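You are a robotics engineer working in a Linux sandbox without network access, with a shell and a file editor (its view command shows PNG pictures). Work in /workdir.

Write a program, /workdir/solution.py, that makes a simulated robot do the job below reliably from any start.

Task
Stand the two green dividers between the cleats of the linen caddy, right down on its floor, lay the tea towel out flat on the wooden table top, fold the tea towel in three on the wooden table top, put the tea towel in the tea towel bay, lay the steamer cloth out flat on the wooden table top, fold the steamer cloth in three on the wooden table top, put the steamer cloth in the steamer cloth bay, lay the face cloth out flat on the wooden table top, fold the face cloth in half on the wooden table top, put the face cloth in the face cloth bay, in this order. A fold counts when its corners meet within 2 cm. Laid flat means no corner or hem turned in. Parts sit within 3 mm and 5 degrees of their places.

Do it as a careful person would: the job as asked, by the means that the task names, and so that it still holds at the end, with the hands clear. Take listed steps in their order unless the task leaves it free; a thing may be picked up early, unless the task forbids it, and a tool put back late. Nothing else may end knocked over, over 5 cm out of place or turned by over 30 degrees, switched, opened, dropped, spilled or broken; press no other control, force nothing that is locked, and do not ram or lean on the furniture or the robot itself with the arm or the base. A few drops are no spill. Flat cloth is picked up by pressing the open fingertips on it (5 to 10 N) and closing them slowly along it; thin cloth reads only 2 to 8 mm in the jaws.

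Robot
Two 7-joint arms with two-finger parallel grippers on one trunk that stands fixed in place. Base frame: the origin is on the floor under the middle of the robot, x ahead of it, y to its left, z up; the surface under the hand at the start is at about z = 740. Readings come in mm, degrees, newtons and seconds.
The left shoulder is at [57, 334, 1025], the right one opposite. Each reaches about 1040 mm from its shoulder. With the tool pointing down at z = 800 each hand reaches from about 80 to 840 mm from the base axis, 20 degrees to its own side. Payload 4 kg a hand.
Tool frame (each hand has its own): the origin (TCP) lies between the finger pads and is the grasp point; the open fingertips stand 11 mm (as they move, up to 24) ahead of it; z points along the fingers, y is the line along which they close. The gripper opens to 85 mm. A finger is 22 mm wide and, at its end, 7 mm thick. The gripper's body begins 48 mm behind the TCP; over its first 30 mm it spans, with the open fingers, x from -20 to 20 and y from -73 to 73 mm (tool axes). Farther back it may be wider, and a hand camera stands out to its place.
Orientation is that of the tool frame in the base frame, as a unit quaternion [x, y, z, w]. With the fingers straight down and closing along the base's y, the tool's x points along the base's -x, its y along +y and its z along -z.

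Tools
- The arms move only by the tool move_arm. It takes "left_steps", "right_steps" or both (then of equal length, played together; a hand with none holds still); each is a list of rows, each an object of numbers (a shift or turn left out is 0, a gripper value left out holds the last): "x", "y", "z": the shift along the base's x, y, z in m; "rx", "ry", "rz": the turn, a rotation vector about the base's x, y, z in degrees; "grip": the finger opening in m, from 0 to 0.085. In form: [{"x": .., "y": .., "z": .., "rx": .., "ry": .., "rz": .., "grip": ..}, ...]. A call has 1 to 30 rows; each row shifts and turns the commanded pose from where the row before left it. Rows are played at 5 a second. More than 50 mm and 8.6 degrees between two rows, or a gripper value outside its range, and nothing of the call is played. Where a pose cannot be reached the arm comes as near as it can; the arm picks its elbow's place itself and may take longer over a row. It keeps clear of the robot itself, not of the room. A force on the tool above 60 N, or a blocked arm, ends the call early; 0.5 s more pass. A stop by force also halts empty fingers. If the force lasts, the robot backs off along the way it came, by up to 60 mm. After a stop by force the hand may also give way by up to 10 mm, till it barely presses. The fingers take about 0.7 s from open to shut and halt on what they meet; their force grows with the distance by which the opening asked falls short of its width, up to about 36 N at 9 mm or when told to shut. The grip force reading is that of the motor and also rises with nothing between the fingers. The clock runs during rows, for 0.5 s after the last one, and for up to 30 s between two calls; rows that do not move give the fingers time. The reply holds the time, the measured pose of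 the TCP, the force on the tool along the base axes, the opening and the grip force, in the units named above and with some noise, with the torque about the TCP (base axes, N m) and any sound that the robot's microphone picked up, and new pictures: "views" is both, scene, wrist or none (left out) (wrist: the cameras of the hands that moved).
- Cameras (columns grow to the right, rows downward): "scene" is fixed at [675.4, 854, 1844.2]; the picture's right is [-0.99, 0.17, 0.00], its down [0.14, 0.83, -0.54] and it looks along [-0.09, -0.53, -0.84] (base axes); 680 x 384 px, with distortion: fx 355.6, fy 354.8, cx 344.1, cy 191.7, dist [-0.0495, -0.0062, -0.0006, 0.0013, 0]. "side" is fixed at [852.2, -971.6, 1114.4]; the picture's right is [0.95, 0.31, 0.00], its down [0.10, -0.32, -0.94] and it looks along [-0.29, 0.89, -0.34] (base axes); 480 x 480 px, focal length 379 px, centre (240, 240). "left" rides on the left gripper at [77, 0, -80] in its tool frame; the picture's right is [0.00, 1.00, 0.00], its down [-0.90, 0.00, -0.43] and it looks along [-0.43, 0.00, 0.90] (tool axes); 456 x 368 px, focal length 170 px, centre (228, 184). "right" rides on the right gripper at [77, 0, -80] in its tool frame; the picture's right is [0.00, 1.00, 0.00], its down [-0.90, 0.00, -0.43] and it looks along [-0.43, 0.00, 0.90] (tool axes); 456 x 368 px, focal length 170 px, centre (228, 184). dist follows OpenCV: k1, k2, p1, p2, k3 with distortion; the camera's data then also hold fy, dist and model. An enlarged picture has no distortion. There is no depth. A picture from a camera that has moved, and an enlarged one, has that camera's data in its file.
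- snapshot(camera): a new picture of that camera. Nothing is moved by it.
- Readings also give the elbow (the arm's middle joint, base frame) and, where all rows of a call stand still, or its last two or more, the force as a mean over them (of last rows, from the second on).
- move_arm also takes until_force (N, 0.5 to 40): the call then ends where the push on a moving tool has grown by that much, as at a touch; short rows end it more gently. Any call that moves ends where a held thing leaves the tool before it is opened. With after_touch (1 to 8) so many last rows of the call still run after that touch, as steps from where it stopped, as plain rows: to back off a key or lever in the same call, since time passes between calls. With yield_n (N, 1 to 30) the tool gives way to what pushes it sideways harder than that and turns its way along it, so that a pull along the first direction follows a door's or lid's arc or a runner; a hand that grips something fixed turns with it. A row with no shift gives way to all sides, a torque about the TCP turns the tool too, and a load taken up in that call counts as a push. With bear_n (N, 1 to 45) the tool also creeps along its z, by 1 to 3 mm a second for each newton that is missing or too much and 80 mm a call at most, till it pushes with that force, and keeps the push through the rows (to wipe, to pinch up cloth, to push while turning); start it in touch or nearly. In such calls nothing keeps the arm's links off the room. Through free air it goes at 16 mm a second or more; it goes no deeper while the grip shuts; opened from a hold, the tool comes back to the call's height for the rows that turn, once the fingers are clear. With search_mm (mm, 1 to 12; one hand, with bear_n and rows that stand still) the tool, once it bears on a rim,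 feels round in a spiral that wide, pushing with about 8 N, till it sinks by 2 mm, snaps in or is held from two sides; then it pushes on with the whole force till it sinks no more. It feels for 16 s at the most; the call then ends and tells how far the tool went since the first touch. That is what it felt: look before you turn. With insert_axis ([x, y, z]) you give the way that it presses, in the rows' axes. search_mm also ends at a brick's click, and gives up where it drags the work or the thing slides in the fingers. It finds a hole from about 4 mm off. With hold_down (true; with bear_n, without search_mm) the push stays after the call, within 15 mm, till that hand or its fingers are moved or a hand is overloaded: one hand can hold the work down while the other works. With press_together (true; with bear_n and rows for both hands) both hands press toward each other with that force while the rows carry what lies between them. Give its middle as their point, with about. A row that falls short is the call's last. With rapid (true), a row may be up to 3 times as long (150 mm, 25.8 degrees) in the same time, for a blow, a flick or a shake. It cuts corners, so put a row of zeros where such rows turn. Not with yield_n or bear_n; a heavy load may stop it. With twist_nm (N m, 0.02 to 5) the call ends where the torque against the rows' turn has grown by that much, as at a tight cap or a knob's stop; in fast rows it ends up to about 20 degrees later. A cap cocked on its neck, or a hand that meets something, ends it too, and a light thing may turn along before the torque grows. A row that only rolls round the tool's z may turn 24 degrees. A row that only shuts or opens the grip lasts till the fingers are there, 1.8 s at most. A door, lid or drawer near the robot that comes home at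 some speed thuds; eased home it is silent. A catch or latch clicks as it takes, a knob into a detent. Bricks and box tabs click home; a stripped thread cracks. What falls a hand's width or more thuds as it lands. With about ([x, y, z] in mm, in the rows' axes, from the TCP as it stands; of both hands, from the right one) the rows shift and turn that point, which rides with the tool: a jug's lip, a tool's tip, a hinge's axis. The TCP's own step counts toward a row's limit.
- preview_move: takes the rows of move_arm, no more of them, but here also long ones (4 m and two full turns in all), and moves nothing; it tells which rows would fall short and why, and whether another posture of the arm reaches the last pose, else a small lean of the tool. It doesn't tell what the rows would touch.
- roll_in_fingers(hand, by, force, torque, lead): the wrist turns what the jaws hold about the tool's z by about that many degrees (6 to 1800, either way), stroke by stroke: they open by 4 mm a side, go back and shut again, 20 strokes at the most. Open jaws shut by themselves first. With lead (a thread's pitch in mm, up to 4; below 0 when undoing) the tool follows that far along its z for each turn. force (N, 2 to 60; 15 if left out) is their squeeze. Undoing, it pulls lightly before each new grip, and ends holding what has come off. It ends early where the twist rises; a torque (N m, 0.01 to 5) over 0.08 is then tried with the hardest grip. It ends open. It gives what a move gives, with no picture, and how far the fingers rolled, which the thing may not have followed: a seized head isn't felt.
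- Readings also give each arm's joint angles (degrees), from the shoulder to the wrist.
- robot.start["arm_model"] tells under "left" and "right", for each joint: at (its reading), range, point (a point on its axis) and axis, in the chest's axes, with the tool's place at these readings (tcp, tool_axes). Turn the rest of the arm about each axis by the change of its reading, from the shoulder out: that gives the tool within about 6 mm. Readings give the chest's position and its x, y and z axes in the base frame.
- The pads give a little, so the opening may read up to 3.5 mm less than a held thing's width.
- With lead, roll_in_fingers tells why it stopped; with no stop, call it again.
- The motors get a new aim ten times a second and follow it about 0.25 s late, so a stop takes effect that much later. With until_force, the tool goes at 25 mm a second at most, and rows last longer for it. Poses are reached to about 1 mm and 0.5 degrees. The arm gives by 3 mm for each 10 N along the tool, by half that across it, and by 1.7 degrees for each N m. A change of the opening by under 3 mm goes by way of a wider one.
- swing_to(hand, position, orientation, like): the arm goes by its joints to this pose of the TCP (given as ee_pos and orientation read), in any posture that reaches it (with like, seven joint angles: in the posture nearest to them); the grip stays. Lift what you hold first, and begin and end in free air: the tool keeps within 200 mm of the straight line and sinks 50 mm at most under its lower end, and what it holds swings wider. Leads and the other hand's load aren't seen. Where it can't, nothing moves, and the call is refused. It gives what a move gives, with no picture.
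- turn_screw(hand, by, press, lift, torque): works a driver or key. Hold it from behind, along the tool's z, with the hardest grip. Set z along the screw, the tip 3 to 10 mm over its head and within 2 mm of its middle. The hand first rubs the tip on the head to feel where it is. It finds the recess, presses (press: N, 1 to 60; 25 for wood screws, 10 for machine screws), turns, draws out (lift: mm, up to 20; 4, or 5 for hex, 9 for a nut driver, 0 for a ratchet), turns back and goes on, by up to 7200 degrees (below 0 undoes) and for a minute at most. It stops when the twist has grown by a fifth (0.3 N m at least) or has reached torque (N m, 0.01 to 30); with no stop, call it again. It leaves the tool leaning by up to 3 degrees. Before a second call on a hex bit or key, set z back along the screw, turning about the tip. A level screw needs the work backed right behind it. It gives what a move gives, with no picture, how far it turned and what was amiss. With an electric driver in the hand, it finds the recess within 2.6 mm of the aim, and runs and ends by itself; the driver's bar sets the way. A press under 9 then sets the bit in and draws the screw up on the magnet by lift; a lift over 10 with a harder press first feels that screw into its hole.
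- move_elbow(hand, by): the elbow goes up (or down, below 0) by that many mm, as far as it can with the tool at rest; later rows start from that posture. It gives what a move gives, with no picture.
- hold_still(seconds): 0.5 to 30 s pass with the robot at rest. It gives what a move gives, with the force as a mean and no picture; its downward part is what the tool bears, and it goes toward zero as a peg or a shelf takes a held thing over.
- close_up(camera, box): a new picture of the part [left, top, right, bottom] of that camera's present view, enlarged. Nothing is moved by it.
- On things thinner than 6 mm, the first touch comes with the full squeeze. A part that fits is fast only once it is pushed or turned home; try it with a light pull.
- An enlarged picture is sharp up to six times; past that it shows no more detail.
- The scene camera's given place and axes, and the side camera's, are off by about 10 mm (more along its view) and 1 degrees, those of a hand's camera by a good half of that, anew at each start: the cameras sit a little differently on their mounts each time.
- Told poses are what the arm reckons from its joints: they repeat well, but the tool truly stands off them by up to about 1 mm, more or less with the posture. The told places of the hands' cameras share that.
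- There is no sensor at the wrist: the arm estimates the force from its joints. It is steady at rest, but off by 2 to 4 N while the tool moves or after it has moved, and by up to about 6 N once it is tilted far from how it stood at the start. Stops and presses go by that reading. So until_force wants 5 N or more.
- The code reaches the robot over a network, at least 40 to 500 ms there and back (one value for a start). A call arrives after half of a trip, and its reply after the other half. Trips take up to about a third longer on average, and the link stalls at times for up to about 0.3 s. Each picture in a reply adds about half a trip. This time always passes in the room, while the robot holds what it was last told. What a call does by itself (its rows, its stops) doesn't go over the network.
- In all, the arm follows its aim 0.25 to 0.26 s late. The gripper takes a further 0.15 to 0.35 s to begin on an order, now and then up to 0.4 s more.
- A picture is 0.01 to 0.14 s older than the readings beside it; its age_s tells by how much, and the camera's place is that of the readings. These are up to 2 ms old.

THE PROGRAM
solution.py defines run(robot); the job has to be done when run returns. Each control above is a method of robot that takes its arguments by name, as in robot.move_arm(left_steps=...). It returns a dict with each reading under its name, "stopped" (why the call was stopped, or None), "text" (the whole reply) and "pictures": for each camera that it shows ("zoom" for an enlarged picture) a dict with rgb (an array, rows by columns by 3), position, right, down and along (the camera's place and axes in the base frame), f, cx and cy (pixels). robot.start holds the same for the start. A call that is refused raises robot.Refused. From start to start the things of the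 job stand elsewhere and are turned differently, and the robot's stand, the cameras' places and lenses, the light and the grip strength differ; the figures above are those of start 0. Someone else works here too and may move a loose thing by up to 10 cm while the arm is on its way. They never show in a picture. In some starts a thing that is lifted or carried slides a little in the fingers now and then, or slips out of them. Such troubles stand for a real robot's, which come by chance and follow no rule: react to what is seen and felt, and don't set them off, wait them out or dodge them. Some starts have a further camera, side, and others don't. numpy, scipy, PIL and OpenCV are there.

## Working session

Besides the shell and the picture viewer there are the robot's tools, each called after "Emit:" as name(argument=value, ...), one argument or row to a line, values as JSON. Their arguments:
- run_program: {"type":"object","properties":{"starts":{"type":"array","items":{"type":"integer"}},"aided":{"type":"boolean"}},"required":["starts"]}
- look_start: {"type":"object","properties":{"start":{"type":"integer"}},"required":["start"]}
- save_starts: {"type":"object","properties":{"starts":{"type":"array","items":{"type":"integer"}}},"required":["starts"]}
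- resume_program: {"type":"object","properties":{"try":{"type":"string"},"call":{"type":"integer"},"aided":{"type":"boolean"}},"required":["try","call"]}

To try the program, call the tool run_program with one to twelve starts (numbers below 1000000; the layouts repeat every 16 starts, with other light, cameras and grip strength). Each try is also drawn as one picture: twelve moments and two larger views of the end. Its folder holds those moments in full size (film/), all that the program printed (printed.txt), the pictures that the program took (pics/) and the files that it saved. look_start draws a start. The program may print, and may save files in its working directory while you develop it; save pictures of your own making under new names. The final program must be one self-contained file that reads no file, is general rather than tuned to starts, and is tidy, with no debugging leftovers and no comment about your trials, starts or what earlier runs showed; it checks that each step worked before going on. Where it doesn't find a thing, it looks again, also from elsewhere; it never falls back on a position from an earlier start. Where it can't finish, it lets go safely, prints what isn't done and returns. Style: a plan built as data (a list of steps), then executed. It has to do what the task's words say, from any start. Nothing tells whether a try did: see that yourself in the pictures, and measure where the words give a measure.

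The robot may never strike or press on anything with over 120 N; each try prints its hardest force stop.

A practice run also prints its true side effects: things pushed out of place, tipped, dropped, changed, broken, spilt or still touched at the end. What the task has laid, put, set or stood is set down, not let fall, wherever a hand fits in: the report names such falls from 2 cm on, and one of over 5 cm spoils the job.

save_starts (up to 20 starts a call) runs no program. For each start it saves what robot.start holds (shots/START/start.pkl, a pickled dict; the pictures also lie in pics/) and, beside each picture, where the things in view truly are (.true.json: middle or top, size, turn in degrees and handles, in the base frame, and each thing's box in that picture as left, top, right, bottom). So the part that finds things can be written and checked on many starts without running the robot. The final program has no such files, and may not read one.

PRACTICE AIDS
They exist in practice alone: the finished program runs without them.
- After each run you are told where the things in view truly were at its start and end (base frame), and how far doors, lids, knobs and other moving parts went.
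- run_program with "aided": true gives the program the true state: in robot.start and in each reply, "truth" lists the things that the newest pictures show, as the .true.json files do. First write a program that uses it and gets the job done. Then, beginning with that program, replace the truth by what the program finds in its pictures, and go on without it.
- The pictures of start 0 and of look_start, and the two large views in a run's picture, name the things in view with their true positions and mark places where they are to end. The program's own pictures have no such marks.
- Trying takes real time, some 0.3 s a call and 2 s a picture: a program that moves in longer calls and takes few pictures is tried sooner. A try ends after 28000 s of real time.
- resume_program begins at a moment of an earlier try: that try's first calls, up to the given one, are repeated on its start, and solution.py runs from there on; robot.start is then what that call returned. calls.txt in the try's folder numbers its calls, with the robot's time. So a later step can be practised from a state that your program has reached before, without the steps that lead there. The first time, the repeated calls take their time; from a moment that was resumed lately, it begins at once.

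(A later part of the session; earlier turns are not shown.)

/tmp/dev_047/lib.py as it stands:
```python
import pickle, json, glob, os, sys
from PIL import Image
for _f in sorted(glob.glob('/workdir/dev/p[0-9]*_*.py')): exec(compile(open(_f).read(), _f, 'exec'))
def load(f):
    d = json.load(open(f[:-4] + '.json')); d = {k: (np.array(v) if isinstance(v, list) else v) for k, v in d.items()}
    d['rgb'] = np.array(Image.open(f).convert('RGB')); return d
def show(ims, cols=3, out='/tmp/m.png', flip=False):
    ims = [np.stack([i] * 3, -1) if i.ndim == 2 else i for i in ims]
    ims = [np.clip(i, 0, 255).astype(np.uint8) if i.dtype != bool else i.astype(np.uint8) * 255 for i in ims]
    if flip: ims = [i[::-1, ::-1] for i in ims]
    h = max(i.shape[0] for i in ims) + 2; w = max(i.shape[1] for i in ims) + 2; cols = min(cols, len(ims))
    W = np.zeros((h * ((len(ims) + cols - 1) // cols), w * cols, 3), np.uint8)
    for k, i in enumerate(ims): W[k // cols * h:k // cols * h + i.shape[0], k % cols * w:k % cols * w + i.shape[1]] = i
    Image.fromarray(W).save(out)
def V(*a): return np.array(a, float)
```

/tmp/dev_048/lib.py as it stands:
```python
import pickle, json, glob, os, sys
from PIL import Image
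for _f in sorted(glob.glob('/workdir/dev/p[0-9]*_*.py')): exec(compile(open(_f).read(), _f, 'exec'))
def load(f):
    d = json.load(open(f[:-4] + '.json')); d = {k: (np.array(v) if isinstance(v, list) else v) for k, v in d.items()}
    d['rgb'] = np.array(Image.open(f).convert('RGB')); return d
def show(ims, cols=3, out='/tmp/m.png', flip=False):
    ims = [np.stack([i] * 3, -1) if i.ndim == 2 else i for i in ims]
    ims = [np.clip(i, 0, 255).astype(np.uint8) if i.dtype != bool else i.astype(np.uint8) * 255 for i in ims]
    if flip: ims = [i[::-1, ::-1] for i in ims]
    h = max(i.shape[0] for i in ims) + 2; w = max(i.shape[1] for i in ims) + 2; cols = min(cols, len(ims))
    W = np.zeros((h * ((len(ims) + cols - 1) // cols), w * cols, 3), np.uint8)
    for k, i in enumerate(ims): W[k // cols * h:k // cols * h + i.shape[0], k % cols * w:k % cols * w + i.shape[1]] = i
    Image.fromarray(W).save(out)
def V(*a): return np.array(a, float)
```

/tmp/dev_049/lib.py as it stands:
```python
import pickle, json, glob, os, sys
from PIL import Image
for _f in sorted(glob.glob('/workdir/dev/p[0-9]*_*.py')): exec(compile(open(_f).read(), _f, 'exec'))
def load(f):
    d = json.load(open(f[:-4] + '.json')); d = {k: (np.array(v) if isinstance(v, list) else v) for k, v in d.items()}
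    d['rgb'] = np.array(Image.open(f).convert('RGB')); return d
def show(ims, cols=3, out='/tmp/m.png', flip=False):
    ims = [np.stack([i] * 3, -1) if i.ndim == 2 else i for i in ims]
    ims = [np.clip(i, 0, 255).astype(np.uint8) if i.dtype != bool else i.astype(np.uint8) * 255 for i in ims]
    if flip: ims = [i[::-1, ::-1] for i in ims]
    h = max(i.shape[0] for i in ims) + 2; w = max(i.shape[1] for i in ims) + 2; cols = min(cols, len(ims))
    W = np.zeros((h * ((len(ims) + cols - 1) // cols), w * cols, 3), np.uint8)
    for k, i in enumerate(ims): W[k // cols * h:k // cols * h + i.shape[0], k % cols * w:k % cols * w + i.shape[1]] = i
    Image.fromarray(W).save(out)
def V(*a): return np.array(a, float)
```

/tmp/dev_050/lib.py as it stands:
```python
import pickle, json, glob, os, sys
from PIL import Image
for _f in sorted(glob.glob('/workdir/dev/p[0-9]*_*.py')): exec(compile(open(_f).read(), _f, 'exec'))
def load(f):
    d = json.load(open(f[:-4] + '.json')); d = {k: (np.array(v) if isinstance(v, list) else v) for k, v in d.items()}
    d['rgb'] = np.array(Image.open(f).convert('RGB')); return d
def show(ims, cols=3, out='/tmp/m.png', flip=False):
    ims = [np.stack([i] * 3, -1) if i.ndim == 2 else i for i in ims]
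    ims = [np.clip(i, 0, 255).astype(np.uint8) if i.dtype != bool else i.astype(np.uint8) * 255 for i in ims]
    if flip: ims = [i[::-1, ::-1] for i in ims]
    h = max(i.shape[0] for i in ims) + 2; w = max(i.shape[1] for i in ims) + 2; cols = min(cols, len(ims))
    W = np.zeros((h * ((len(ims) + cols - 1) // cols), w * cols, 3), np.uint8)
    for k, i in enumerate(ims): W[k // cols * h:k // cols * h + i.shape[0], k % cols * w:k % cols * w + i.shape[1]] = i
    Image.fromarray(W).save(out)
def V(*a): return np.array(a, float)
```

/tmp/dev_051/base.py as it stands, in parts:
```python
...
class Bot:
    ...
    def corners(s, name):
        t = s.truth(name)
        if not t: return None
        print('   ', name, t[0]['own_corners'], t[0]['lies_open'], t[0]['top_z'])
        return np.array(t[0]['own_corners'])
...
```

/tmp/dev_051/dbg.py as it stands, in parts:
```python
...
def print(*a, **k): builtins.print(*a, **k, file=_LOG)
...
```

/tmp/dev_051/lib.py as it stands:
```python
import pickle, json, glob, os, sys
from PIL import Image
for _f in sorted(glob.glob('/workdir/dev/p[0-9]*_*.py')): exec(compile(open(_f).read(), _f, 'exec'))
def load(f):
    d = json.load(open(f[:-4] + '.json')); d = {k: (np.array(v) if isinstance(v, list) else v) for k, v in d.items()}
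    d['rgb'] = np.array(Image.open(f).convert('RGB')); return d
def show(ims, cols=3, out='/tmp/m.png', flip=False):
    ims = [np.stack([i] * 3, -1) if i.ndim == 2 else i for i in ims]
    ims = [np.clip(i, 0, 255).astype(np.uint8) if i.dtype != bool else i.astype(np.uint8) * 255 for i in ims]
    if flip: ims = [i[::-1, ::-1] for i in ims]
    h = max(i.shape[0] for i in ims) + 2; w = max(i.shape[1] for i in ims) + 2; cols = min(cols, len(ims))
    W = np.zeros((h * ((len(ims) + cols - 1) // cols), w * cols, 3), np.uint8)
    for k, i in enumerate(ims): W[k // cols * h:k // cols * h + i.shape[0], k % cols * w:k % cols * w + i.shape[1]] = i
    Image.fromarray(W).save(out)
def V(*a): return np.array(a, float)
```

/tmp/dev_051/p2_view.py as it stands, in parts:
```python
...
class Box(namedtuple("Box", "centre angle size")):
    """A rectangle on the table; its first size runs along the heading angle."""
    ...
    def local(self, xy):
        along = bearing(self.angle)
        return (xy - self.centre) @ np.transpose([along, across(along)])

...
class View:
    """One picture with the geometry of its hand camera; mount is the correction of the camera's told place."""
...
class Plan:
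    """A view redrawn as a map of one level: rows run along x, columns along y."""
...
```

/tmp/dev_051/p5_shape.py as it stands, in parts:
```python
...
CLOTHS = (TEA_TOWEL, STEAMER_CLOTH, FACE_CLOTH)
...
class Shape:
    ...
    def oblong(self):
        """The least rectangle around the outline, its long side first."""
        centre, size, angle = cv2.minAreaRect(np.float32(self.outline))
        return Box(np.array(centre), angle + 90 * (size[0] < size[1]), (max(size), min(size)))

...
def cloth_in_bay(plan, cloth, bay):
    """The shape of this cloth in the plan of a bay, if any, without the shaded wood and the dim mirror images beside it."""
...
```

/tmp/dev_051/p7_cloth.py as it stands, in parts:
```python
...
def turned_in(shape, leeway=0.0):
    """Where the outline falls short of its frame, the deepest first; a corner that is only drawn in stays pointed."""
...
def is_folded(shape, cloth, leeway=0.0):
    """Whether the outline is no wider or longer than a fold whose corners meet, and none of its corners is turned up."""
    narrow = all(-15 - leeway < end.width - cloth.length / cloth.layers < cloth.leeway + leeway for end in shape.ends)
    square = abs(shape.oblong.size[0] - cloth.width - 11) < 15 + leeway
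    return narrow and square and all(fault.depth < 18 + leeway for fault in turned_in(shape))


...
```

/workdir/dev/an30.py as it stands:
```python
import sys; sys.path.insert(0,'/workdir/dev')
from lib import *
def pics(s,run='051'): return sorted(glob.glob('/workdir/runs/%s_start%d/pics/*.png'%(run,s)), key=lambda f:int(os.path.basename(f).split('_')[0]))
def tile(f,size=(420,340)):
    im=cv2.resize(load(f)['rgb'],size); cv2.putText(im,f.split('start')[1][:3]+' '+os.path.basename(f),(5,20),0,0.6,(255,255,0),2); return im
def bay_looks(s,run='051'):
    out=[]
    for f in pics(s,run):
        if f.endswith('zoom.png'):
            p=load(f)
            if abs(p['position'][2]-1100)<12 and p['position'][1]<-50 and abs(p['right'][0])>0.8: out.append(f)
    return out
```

View /tmp/m.png

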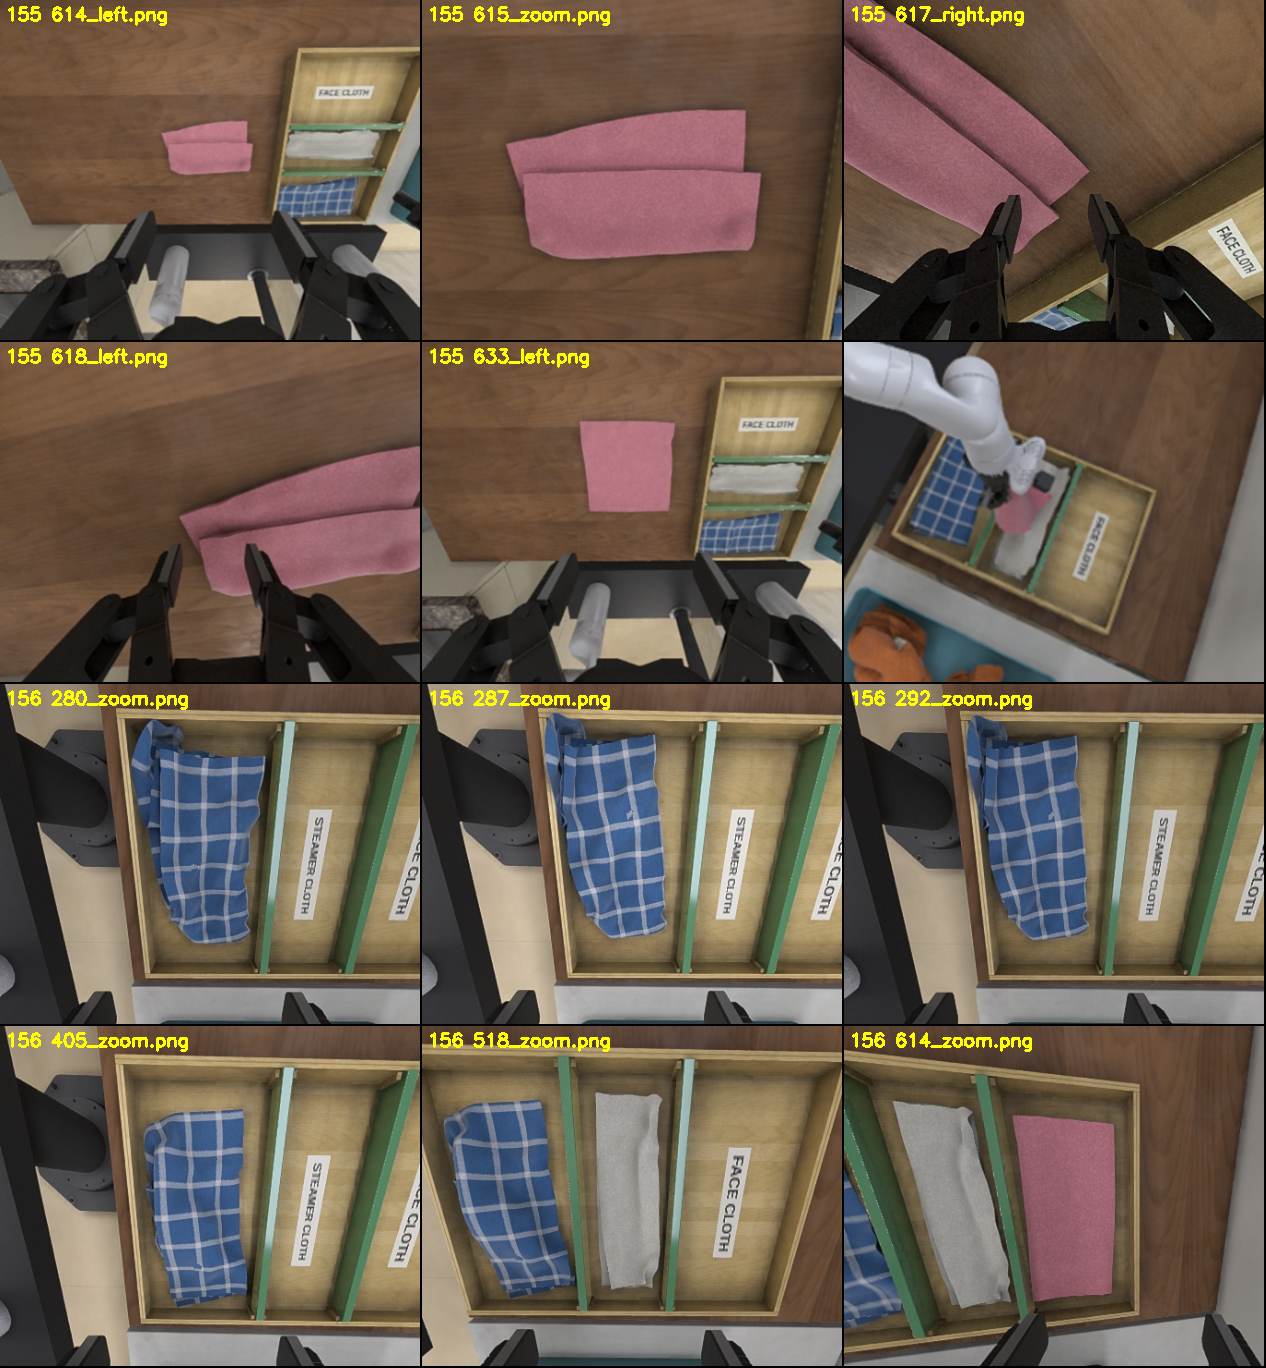

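```bash
cd /workdir; cat > dev/an31.py <<'EOF'
exec(open('/workdir/dev/an30.py').read())
import re
CAD={152:(575,-256),153:(578,-157),155:(480,-159),156:(577,-156),157:(525,-210),158:(578,-259),159:(528,-260),160:(575,-257),161:(527,-109),162:(478,-158),163:(573,-258)}
ims=[]
for s in CAD:
    for f in bay_looks(s):
        p=load(f); v=View(p,np.zeros(6))
        cloth=min(CLOTHS,key=lambda c:abs(CAD[s][0]+c.bay-p['position'][0]))
        bay=Box(np.array(CAD[s],float)+(cloth.bay,0),0.,(cloth.bay_width,300.))
        fr=bay.corners(45); z=746+cloth.layers*cloth.thickness
        sh=cloth_in_bay(Plan(v,fr.min(0),fr.max(0),z,0.8),cloth,bay)
        if sh is None: print(s,f,'none'); continue
        W=cloth.length/cloth.layers
        print(s,os.path.basename(f)[:-9],cloth.name[:3],'ends',[round(e.width-W) for e in sh.ends],'obl',round(sh.oblong.size[0]-cloth.width),round(sh.oblong.size[1]-W),'fill %.3f'%(sh.area/np.prod(sh.oblong.size)),'area %.2f'%(sh.area/W/cloth.width),'faults',[round(x.depth) for x in turned_in(sh)],'off',np.round(bay.local(sh.oblong.centre)),'OK' if is_folded(sh,cloth) else '--')
EOF
python3 dev/an31.py; ls runs/049_start*/looks.pkl | head -3; sed -n 1,40p dev/an19.py
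```

```text
152 247 tea ends [4, 24] obl 13 24 fill 0.902 area 1.13 faults [13, 9] off [0. 6.] --
152 255 tea ends [0, 5] obl 14 10 fill 0.924 area 1.06 faults [8] off [-7.  8.] OK
152 352 ste ends [2, 7] obl 17 11 fill 0.935 area 1.13 faults [10] off [5. 8.] OK
152 468 fac ends [3, 9] obl 15 11 fill 0.964 area 1.12 faults [] off [-4.  6.] OK
153 277 tea ends [0, 7] obl -5 14 fill 0.903 area 0.98 faults [22] off [-9. -8.] --
153 281 tea ends [-1, 7] obl -5 15 fill 0.901 area 0.98 faults [23] off [-9. -8.] --
153 400 tea ends [-5, 0] obl 3 0 fill 0.947 area 0.96 faults [9] off [-2. -1.] OK
153 514 ste ends [-2, 8] obl 4 13 fill 0.889 area 1.04 faults [16] off [ 3. -2.] OK
153 632 fac ends [2, 3] obl 2 5 fill 0.965 area 1.01 faults [] off [-6. -4.] OK
155 239 tea ends [4, 23] obl 19 24 fill 0.880 area 1.13 faults [18] off [-11.   8.] --
155 248 tea ends [-3, 10] obl 18 10 fill 0.915 area 1.06 faults [8] off [-21.  11.] OK
155 456 ste ends [-1, 9] obl 22 11 fill 0.887 area 1.09 faults [10] off [7. 9.] OK
156 280 tea ends [-12, 30] obl 16 31 fill 0.753 area 1.00 faults [30, 21, 8] off [-17.  16.] --
156 287 tea ends [-18, -17] obl 13 3 fill 0.838 area 0.90 faults [31, 12] off [-25.  22.] --
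156 292 tea ends [-18, -17] obl 12 3 fill 0.843 area 0.90 faults [31, 13] off [-25.  23.] --
156 405 tea ends [-7, -2] obl 1 4 fill 0.881 area 0.92 faults [11, 10] off [-12. -16.] OK
156 518 ste ends [-6, 4] obl 0 7 fill 0.913 area 0.99 faults [10] off [-4. -3.] OK
156 614 fac ends [-4, 3] obl 4 3 fill 0.969 area 1.01 faults [] off [-14.  -3.] OK
157 238 tea ends [-1, -1] obl 12 2 fill 0.951 area 1.01 faults [] off [-0. -5.] OK
157 318 ste ends [-2, 3] obl 15 4 fill 0.944 area 1.06 faults [] off [-5. -7.] OK
157 430 fac ends [0, 5] obl 14 7 fill 0.962 area 1.07 faults [] off [-9. -8.] OK
158 308 tea ends [0, 25] obl 15 25 fill 0.883 area 1.12 faults [13, 8] off [-10.   6.] --
158 317 tea ends [-1, 6] obl 13 7 fill 0.914 area 1.02 faults [11] off [-17.   9.] OK
158 449 ste ends [4, 23] obl 17 23 fill 0.839 area 1.14 faults [13] off [ 5. 11.] --
158 456 ste ends [2, 5] obl 13 10 fill 0.866 area 1.02 faults [] off [12.  9.] OK
158 574 fac ends [5, 8] obl 17 10 fill 0.967 area 1.12 faults [] off [-3.  6.] OK
159 215 tea ends [4, 10] obl 2 13 fill 0.940 area 1.05 faults [8, 7] off [ 1. -6.] OK
159 223 tea ends [0, 5] obl 1 10 fill 0.921 area 1.00 faults [11] off [ 12. -10.] OK
159 436 ste ends [-2, 53] obl -4 72 fill 0.805 area 1.47 faults [53, 39, 32, 28] off [28.  1.] --
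159 440 ste ends [0, 53] obl -4 72 fill 0.806 area 1.48 faults [51, 37, 31, 29] off [28.  1.] --
159 643 ste ends [-3, 4] obl -1 8 fill 0.928 area 1.01 faults [12] off [-2.  3.] OK
159 875 fac ends [-4, 0] obl 11 0 fill 0.944 area 0.99 faults [11, 8] off [-13.  -5.] OK
159 882 fac ends [-1, 0] obl 8 0 fill 0.959 area 0.99 faults [7] off [-10.  -5.] OK
159 889 fac ends [-2, 1] obl 6 1 fill 0.960 area 0.99 faults [7] off [-7. -4.] OK
160 311 tea ends [-2, 10] obl 14 10 fill 0.920 area 1.05 faults [11] off [-4. -1.] OK
160 426 ste ends [0, 3] obl 12 7 fill 0.939 area 1.06 faults [] off [-3. -5.] OK
160 553 fac ends [1, 4] obl 14 6 fill 0.970 area 1.08 faults [] off [-9.  0.] OK
161 280 tea ends [9, 29] obl 10 29 fill 0.865 area 1.11 faults [13] off [-2. 11.] --
161 287 tea ends [-1, 2] obl 10 8 fill 0.892 area 0.99 faults [] off [-15.  13.] OK
161 437 ste ends [1, 11] obl 12 13 fill 0.933 area 1.12 faults [15, 11] off [ 6. 18.] OK
161 585 fac ends [-2, 4] obl 13 6 fill 0.964 area 1.06 faults [] off [-11.   7.] OK
162 500 tea ends [2, 17] obl 20 17 fill 0.919 area 1.13 faults [18] off [-0.  2.] --
162 507 tea ends [1, 8] obl 17 10 fill 0.949 area 1.09 faults [9] off [-5. -1.] OK
162 821 ste ends [14, 17] obl 24 19 fill 0.942 area 1.27 faults [10] off [5. 6.] --
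162 828 ste ends [14, 16] obl 24 23 fill 0.912 area 1.28 faults [14] off [-4.  5.] OK
162 976 fac ends [10, 10] obl 24 13 fill 0.965 area 1.18 faults [] off [-6.  2.] OK
163 277 tea ends [1, 19] obl 12 19 fill 0.880 area 1.06 faults [15] off [-7.  2.] --
163 284 tea ends [0, 2] obl 14 8 fill 0.900 area 1.01 faults [] off [-15.   4.] OK
163 447 ste ends [0, 4] obl 14 6 fill 0.949 area 1.07 faults [] off [-7.  1.] OK
163 572 fac ends [-4, 2] obl 15 2 fill 0.961 area 1.04 faults [] off [-18.   1.] OK
runs/049_start128/looks.pkl
runs/049_start129/looks.pkl
runs/049_start130/looks.pkl
exec(open('/workdir/dev/looks.py').read().split("if __name__")[0])
import re
ims=[]
for run in sys.argv[1:]:
  for f in sorted(glob.glob('/workdir/runs/%s_start*/looks.pkl'%run)):
    D=pickle.load(open(f,'rb')); k=f.split('start')[1].split('/')[0]; L=open(f.replace('looks.pkl','log.txt')).read()
    def desc(d):
        cl,s=shape_of(d); w='w%+d%+d'%tuple(e.width-cl.length/cl.layers for e in s.ends); F=turned_in(s)
        if not d['truth']: return '%s f%d'%(w,F[0].depth if F else 0)
        c=np.array(d['truth']['own_corners']); sd=[round(length((c[j]-c[j-1])[:2])) for j in range(4)]; j=int(sd[0]>sd[1])
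        return 'd %d,%d L %d,%d %s f%d'%(sd[j],sd[j+2],sd[1-j],sd[3-j],w,F[0].depth if F else 0)
    for i,d in enumerate(D):
        if d['bay'] and d['step']=='stow' and not D[i-1]['bay']:
            j=i
            while j+1<len(D) and D[j+1]['bay'] and D[j+1]['step']=='stow': j+=1
            part=L.split('LOOK %d '%(i-1))[1].split('LOOK %d '%i)[0]; op=re.findall(r'OPEN \w+ (\[.*\])',part)
            ok=('DONE' in L.split('LOOK %d '%j)[1].split('\n')[1])
            print(d['name'][:3],k,i,'tilt',D[i-1]['bite'][1],op[-1],'ok' if ok else 'NO',desc(D[i-1]),'=>',' -> '.join(desc(D[n]) for n in range(i,j+1)))
            if j>i or not ok: ims+=[draw(D[n],'%s.%d'%(k,n),190,165) for n in range(i,j+1)]
if ims: show(ims,10)
```

```bash
cd /workdir; python3 - <<'EOF'
exec(open('/workdir/dev/an30.py').read())
ims=[]
for s,n in ((156,280),(156,405),(153,277),(163,277)):
    fs=[f for f in pics(s) if int(os.path.basename(f).split('_')[0])<=n]
    z=[f for f in fs if f.endswith('zoom.png')]
    hov=[f for f in fs if not f.endswith('zoom.png')][-2:]
    ims+=[tile(f,(320,260)) for f in [z[-4],z[-2]]+hov[:1]+[z[-1]]]
show(ims,4)
EOF
```

```text
(no output)
```

View /tmp/m.png

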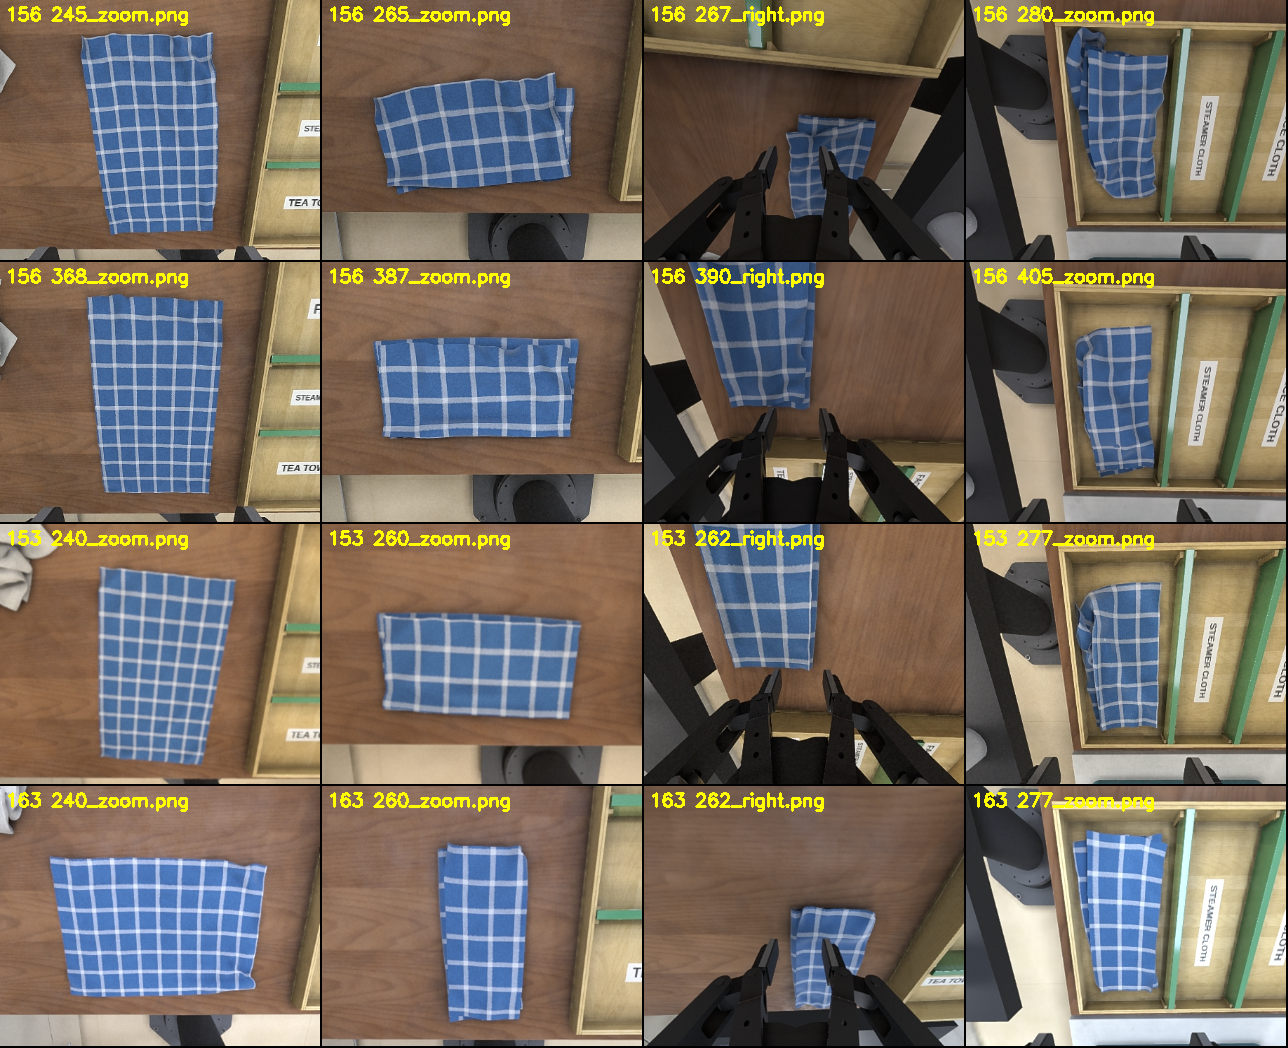

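```bash
cd /workdir; sed -e "s/return 'd %d,%d L %d,%d %s f%d'%(sd\[j\],sd\[j+2\],sd\[1-j\],sd\[3-j\],w,F\[0\].depth if F else 0)/return 'd %d,%d L %d,%d %s f%d F%.3f'%(sd[j],sd[j+2],sd[1-j],sd[3-j],w,F[0].depth if F else 0,s.area\/np.prod(s.oblong.size))/" -e "s/^if ims.*//" -e "s/if j>i or not ok:.*/pass/" dev/an19.py > dev/an32.py; timeout 300 python3 dev/an32.py 049 048 047 2>&1 | grep -v '^fac' | sort -s -k1,1 | cut -c1-210
```

```text
ste 128 19 tilt 2.0 [7.0, 5.5] ok d 73,83 L 254,241 w+0+8 f0 F0.928 => d 77,83 L 253,238 w+0+0 f0 F0.890
ste 129 17 tilt 4.0 [5.9, 8.1] ok d 71,83 L 253,247 w+3+6 f0 F0.960 => d 78,84 L 254,248 w-6+1 f0 F0.936
ste 130 25 tilt 2.0 [7.5, 3.7] ok d 82,71 L 241,248 w+1+6 f0 F0.947 => d 79,66 L 245,254 w+0+1 f0 F0.951
ste 131 32 tilt 4.0 [8.8, 6.4] NO d 83,39 L 127,154 w-2+1 f0 F0.956 => d 73,60 L 253,238 w+4+8 f13 F0.886 -> d 70,103 L 253,232 w+3+19 f16 F0.836 -> d 71,88 L 253,220 w-9+0 f0 F0.905
ste 132 31 tilt 2.0 [7.5, 6.0] ok d 78,71 L 252,236 w+4+4 f0 F0.964 => d 84,76 L 255,237 w+0+4 f0 F0.953
ste 134 17 tilt 2.0 [10.5, 7.0] ok d 80,82 L 244,252 w+3+7 f0 F0.960 => d 99,78 L 243,255 w+0+14 f9 F0.930 -> d 99,78 L 243,255 w+0+15 f9 F0.930 -> d 82,74 L 239,254 w+0+2 f0 F0.943
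ste 135 17 tilt 4.0 [8.8, 4.5] ok d 81,81 L 255,245 w+6+6 f0 F0.969 => d 77,84 L 253,247 w+1+5 f9 F0.943
ste 136 36 tilt 2.0 [2.9, 6.5] ok d 75,74 L 245,249 w+1+6 f0 F0.965 => d 75,49 L 244,256 w-5-2 f0 F0.920
ste 137 29 tilt 4.0 [2.4, 7.3] NO d 69,79 L 239,248 w+6+7 f0 F0.952 => d 68,142 L 220,246 w+1+22 f45 F0.791
ste 138 30 tilt 2.0 [5.5, 6.3] ok d 68,70 L 248,250 w+0+5 f0 F0.950 => d 83,84 L 247,251 w+0+2 f12 F0.923 -> d 82,92 L 244,251 w+0+9 f12 F0.883 -> d 81,90 L 242,252 w-1+8 f10 F0.879
ste 139 22 tilt 4.0 [2.3, 7.5] ok d 77,60 L 248,246 w-6-2 f0 F0.912 => d 86,95 L 241,251 w+2+11 f16 F0.902 -> d 86,95 L 243,249 w+3+12 f9 F0.919 -> d 87,75 L 240,252 w-4+3 f7 F0.948
ste 116 19 tilt 4.0 [2.9, 2.9] ok d 61,81 L 252,246 w-3+8 f0 F0.944 => d 79,103 L 249,249 w+3+16 f0 F0.916
ste 117 22 tilt 4.0 [6.9, 8.7] ok d 82,74 L 246,253 w-3+7 f0 F0.952 => d 81,78 L 241,255 w+0+1 f0 F0.951
ste 118 19 tilt 4.0 [5.2, 2.8] ok d 86,86 L 244,249 w+7+7 f0 F0.965 => d 103,98 L 227,253 w+17+21 f13 F0.932
ste 119 18 tilt 4.0 [1.9, 2.9] NO d 88,86 L 253,247 w+6+7 f0 F0.951 => d 107,89 L 254,237 w+9+25 f12 F0.917
ste 119 43 tilt 4.0 [7.2, 4.8] NO d 81,85 L 246,247 w+0+4 f0 F0.915 => d 98,78 L 245,250 w+1+15 f7 F0.914
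ste 119 61 tilt 4.0 [8.4, 8.9] NO d 74,67 L 252,211 w+0+0 f0 F0.950 => d 79,99 L 253,207 w-2+19 f15 F0.864
ste 120 45 tilt 4.0 [8.0, 2.7] NO d 77,89 L 249,233 w+4+11 f0 F0.946 => d 83,107 L 234,219 w+1+22 f10 F0.879
ste 121 31 tilt 4.0 [2.8, 8.0] NO d 84,95 L 246,247 w+5+11 f0 F0.935 => d 115,105 L 227,250 w+19+29 f14 F0.930
ste 121 46 tilt 4.0 [6.0, 7.2] NO d 79,82 L 238,248 w+0+4 f0 F0.942 => d 96,93 L 246,233 w+14+15 f13 F0.915
ste 121 56 tilt 4.0 [8.0, 2.8] NO d 65,71 L 244,247 w+6+7 f0 F0.945 => d 69,59 L 239,256 w-4+4 f0 F0.920
ste 123 29 tilt 4.0 [6.4, 8.8] NO d 104,101 L 254,245 w+18+19 f0 F0.966 => d 103,107 L 257,244 w+20+22 f14 F0.945
ste 123 44 tilt 4.0 [7.2, 8.0] ok d 80,80 L 253,248 w+4+5 f0 F0.961 => d 91,81 L 253,243 w+0+11 f8 F0.902
ste 124 19 tilt 4.0 [6.4, 4.4] ok d 95,79 L 253,242 w+7+12 f0 F0.934 => d 94,82 L 249,252 w+3+10 f0 F0.936
ste 125 35 tilt 4.0 [5.3, 4.8] NO d 86,86 L 242,241 w+6+7 f0 F0.954 => d 109,106 L 225,245 w+23+24 f12 F0.898
ste 126 17 tilt 4.0 [6.8, 5.2] ok d 80,85 L 246,242 w+5+7 f0 F0.964 => d 80,83 L 238,249 w+3+4 f7 F0.952
tea 128 9 tilt 4.0 [6.3, 3.3] ok d 112,122 L 249,250 w-3+3 f0 F0.968 => d 114,153 L 240,255 w-5+23 f17 F0.875 -> d 109,131 L 240,249 w-3+4 f16 F0.912
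tea 129 7 tilt 2.0 [6.7, 8.9] ok d 111,117 L 248,253 w+2+3 f0 F0.973 => d 121,120 L 256,249 w-3+0 f0 F0.957
tea 130 15 tilt 4.0 [8.2, 7.5] ok d 115,115 L 249,254 w+2+4 f0 F0.977 => d 136,131 L 245,249 w+4+8 f9 F0.939 -> d 129,129 L 247,249 w+2+2 f8 F0.966
tea 131 10 tilt 2.0 [3.2, 8.4] ok d 114,137 L 243,253 w+3+12 f0 F0.937 => d 138,143 L 247,246 w+15+17 f0 F0.948 -> d 136,129 L 248,244 w+5+13 f11 F0.949 -> d 122,129 L 245,244 w-2+3 f13 F0.921
tea 132 11 tilt 4.0 [6.8, 5.7] ok d 118,121 L 243,246 w+0+1 f0 F0.962 => d 132,115 L 254,244 w-1+9 f10 F0.918 -> d 127,115 L 255,243 w+0+5 f8 F0.944
tea 133 21 tilt 2.0 [4.8, 3.8] NO d 118,124 L 251,242 w-1+0 f0 F0.959 => d 136,122 L 253,235 w-3+12 f0 F0.895 -> d 135,122 L 254,236 w-1+8 f0 F0.917 -> d 115,119 L 255,234 w-10+1 f0 F0.917 -> d 115,109 L 254,23
tea 134 9 tilt 4.0 [7.0, 11.7] ok d 120,116 L 247,248 w+0+1 f8 F0.968 => d 128,127 L 248,252 w+1+2 f9 F0.936
tea 135 8 tilt 2.0 [5.9, 6.3] ok d 116,115 L 239,255 w-2+0 f7 F0.964 => d 122,117 L 237,258 w-8-7 f0 F0.940
tea 136 19 tilt 4.0 [5.2, 7.2] ok d 120,108 L 252,254 w+0+10 f8 F0.935 => d 138,119 L 249,251 w+5+11 f7 F0.940 -> d 129,119 L 251,250 w+3+4 f9 F0.946
tea 137 18 tilt 2.0 [7.3, 8.4] ok d 112,118 L 254,242 w+0+3 f0 F0.967 => d 113,122 L 257,240 w-5-3 f0 F0.964
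tea 138 14 tilt 4.0 [3.7, 5.5] ok d 115,111 L 249,254 w+4+5 f0 F0.969 => d 130,129 L 244,254 w+4+7 f14 F0.939
tea 139 11 tilt 2.0 [6.7, 7.5] ok d 120,113 L 253,244 w+0+5 f10 F0.974 => d 133,110 L 253,246 w-1+4 f9 F0.928
tea 116 10 tilt 4.0 [8.3, 7.2] ok d 115,109 L 235,252 w-3+2 f0 F0.960 => d 121,117 L 232,254 w-2+0 f15 F0.923
tea 117 14 tilt 4.0 [7.2, 8.4] ok d 118,111 L 255,248 w+3+4 f0 F0.967 => d 135,124 L 254,246 w+0+10 f7 F0.941
tea 118 10 tilt 4.0 [8.0, 6.0] ok d 115,112 L 239,252 w-2-2 f10 F0.971 => d 135,129 L 245,255 w+7+10 f14 F0.934
tea 119 10 tilt 4.0 [7.2, 7.7] ok d 114,125 L 249,246 w+1+1 f0 F0.956 => d 117,121 L 246,257 w-6-1 f0 F0.935
tea 120 16 tilt 4.0 [6.7, 7.1] ok d 123,113 L 243,245 w+0+7 f0 F0.957 => d 133,122 L 249,242 w-1+0 f0 F0.934
tea 121 22 tilt 4.0 [4.8, 3.2] ok d 113,118 L 229,254 w-11+0 f0 F0.929 => d 122,115 L 231,247 w-4-1 f0 F0.964
tea 122 13 tilt 4.0 [3.6, 8.4] NO d 135,121 L 253,245 w-3+11 f0 F0.925 => d 147,140 L 240,251 w+19+22 f12 F0.928
tea 122 28 tilt 4.0 [8.7, 2.5] NO d 122,136 L 253,253 w+4+14 f0 F0.962 => d 128,250 L 187,279 w-51-19 f35 F0.679
tea 123 22 tilt 4.0 [8.0, 6.8] ok d 113,139 L 252,250 w+1+12 f0 F0.932 => d 109,130 L 205,246 w-2+0 f24 F0.901
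tea 124 9 tilt 4.0 [7.6, 3.6] ok d 114,116 L 246,249 w+0+3 f7 F0.961 => d 115,140 L 238,253 w-3+16 f8 F0.869
tea 125 8 tilt 4.0 [7.7, 3.3] ok d 123,117 L 251,241 w-1+0 f0 F0.962 => d 138,122 L 254,243 w-6+14 f0 F0.893
tea 126 7 tilt 4.0 [5.2, 6.4] ok d 128,125 L 250,251 w+4+6 f0 F0.961 => d 147,131 L 258,247 w+8+19 f9 F0.936
tea 127 8 tilt 4.0 [10.5, 10.9] NO d 119,120 L 251,243 w-2+0 f0 F0.975 => d 141,168 L 227,243 w+2+36 f25 F0.762
```

```bash
cd /workdir; diff /tmp/dev_049/p6_grip.py /tmp/dev_050/p6_grip.py; diff /tmp/dev_049/p7_cloth.py /tmp/dev_050/p7_cloth.py | head -120; diff /tmp/dev_049/p5_shape.py /tmp/dev_050/p5_shape.py | head -20; grep -n -i "variant\|tilt" runs/049_start128/solution.py | tail -20; grep -h "STROKE take" -A0 runs/049_start1*/log.txt | wc -l
```

```text
126,129c126
<         for _ in range(4):
<             arms.move({hand: [Pose()] * 5 for hand in self.touches}, bear_n=force)
<             if min(arms.force(hand)[2] for hand in self.touches) > 0.6 * force:
<                 break
---
>         arms.press(self.touches, force)
199a197,199
>         self.withdraw()
> 
>     def withdraw(self):
6a7
> Slip = namedtuple("Slip", "hold shift")
8c9
< CREASE_SHIFT, MENDABLE = 2.0, 36.0
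---
> CREASE_SHIFT, MENDABLE, MOST_SLIP = 2.0, 36.0, 16.0
197c198
<         bench.arms.go({hand: bench.within_reach(hand, raised(bench.arms.aim[hand], 60)) for hand in grip.fingers})
---
>         grip.withdraw()
262c263
<         shape, way = cloth_in_bay(bench, cloth, bay), across(bearing(bay.angle))
---
>         shape, way = look_into(bench, cloth, bay), across(bearing(bay.angle))
347c348,349
<     if not is_folded(find_cloth(bench, cloth), cloth):
---
>     shape = find_cloth(bench, cloth)
>     if not is_folded(shape, cloth) or length(slip_of(shape, cloth, bench.leading_edges[cloth]).shift) > MOST_SLIP:
362c364
<     bite = Bite(46.0, cloth.layers * cloth.thickness - 2, 0, force=7.0)
---
>     bite = Bite(46.0, 2.5, 0, force=8.0) if cloth.layers == 3 else Bite(46.0, 8.0, 0, force=7.0)
375a378,392
> def slip_of(shape, cloth, way):
>     """The hold at which the top layer of a fold lies farthest off, and the shift that puts it right; way points to the leading edge."""
>     if cloth.layers == 3:
>         narrow, wide = shape.ends
>         excess = max(wide.width - cloth.length / 3, 0)
>         return Slip(Hold(wide.middle + (excess + 22 - wide.width / 2) * way, unit(narrow.middle - wide.middle), CADDY_FLOOR), -excess * way)
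>     along, (long, short) = bearing(shape.oblong.angle), shape.oblong.size
>     inward = across(along) * np.sign(across(along) @ way)
>     corners = {side: shape.oblong.centre + (side * long * along - short * inward) / 2 for side in (-1, 1)}
>     aside = sum(side * shape.ledge(corner, inward, -side * along) for side, corner in corners.items()) * along
>     slips = [Slip(Hold(corner - 36 * side * along + 24 * inward, inward, CADDY_FLOOR), aside - shape.ledge(corner, -side * along, inward) * inward)
>              for side, corner in corners.items()]
>     return max(slips, key=lambda slip: length(slip.shift))
> 
> 
377,389c394,402
<     """Where the top layer of a fold in three has slid out along this way in its bay, press on it and draw it back; False if it has not."""
<     narrow, wide = shape.ends
<     excess = wide.width - cloth.length / 3
<     spot = wide.middle + 33 * unit(narrow.middle - wide.middle) + (excess + 22 - wide.width / 2) * way
<     touch = bench.stance("right", at(spot, bench.z + CADDY_FLOOR + 3 * cloth.thickness), bench.caddy.angle, 60.0, level=True)
<     if excess < 9 or touch is None:
<         return False
<     bench.travel({"right": raised(touch, 60, 60.0)})
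<     bench.arms.move({"right": raised(touch, 2)}, 120)
<     bench.arms.move({"right": [Pose()] * 8}, bear_n=5)
<     bench.arms.move({"right": shifted(bench.arms.aim["right"], at(-(excess + 3) * way, 0))}, 25, bear_n=5)
<     bench.arms.move({"right": raised(bench.arms.aim["right"], 70)})
<     return True
---
>     """Right a top layer that has slid in its bay: a thin one is drawn back, a thick one pinned and stroked out; False if there is no need."""
>     hold, shift = slip_of(shape, cloth, way)
>     openings, drag = ([60.0, 60.0], shift + 2 * unit(shift)) if cloth.layers == 3 else (np.linspace(42, 72, 6), (0.0, 0.0))
>     grip = length(shift) > 11.5 and choose_grip(bench, shape, [hold], Bite(openings[-1], 0.0, 0))
>     if grip:
>         grip.hover(openings[0])
>         grip.stroke(openings, 1 + cloth.layers * cloth.thickness, 6, drag)
>         grip.withdraw()
>     return bool(grip)
406,410c419,425
<     shape = cloth_in_bay(bench, cloth, bay)
<     for _ in range(3):
<         if cloth.layers == 3 and shape and is_folded(shape, cloth, 22) and square_up(bench, cloth, shape, way):
<             shape = cloth_in_bay(bench, cloth, bay)
<     if not (shape and is_folded(shape, cloth) and bay.holds(shape.outline, (10, 2)).all()):
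---
>     shape = look_into(bench, cloth, bay)
>     for _ in range(cloth.layers):
>         if not (shape and is_folded(shape, cloth, 22) and square_up(bench, cloth, shape, way)):
>             break
>         shape = look_into(bench, cloth, bay)
>     inside = shape and bay.holds(shape.outline, (10, 2)).all()
>     if not (inside and is_folded(shape, cloth) and length(slip_of(shape, cloth, way).shift) < MOST_SLIP):
10c10
< FACE_CLOTH = Cloth("face cloth", PINK, 240.0, 240.0, 5.0, 2, 153.5, 158.0, 15.0, 13.5)
---
> FACE_CLOTH = Cloth("face cloth", PINK, 240.0, 240.0, 5.0, 2, 153.5, 158.0, 15.0, 14.0)
90a91,102
>     def ledge(self, corner, along, inward):
>         """How wide a strip of a lower layer shows, in the shade of the top one, along the outline from this corner of the oblong."""
>         runs, steps = np.arange(20.0, 60.0, 2.0)[:, None], np.arange(60.0)[:, None]
>         rim = corner + runs * along
>         rim += (self.depth(rim[:, None] + steps * inward) > 0).argmax(1)[:, None] * inward
>         strips = np.array(list(itertools.product(range(6, 45), np.arange(-0.1, 0.21, 0.05))))
>         widths = strips[:, :1] - strips[:, 1:] * runs.T
>         light = cv2.GaussianBlur(np.log(self.plan.rgb.sum(-1) + 10.0), (0, 0), 1.0)
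>         inner, outer = (self.plan.sample(light, rim + (widths + side)[..., None] * inward) for side in (1.7, -1.7))
>         contrast = np.median((inner - outer) * (widths > 5), 1)
>         return strips[contrast.argmax(), 0] if contrast.max() > 0.11 else 0.0
> 
143c155,167
< def cloth_in_bay(bench, cloth, bay):
---
1079:Bite = namedtuple("Bite", "opening tilt swivel crosswise force", defaults=(False, 9.0))
1104:        touches = (Touch(pivoted(pose, tips_of(pose), at(across(self.inward), 0), -bite.tilt), -0.5 * self.inward)
1798:DATA = []; T_END = 1050; STATE = dict(step='', variant=None)
1805:                     table=(bench.low, bench.high), caddy=tuple(bench.caddy), lay=bench.last_lay.get(cloth) and tuple(bench.last_lay[cloth]), n=bench.robot.n, acts=[], step=STATE['step'], variant=STATE['variant'], bay=hand == 'right'))
1806:    STATE['variant'] = None
1829:    kind = 'take' if openings[0] > 0 else 'out' if self.bite.tilt < 0 else 'unpinch'
1848:def Bite(opening, tilt, swivel, crosswise=False, force=9.0):
1849:    if opening == 46.0 and tilt == 4 and force == 7.0:
1850:        if (K + sum(d['bay'] and d['step'] == 'stow' and not DATA[i - 1]['bay'] for i, d in enumerate(DATA))) % 2: tilt, force = 2.0, 8.0
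1851:    return _Bite(opening, tilt, swivel, crosswise, force)
529
```

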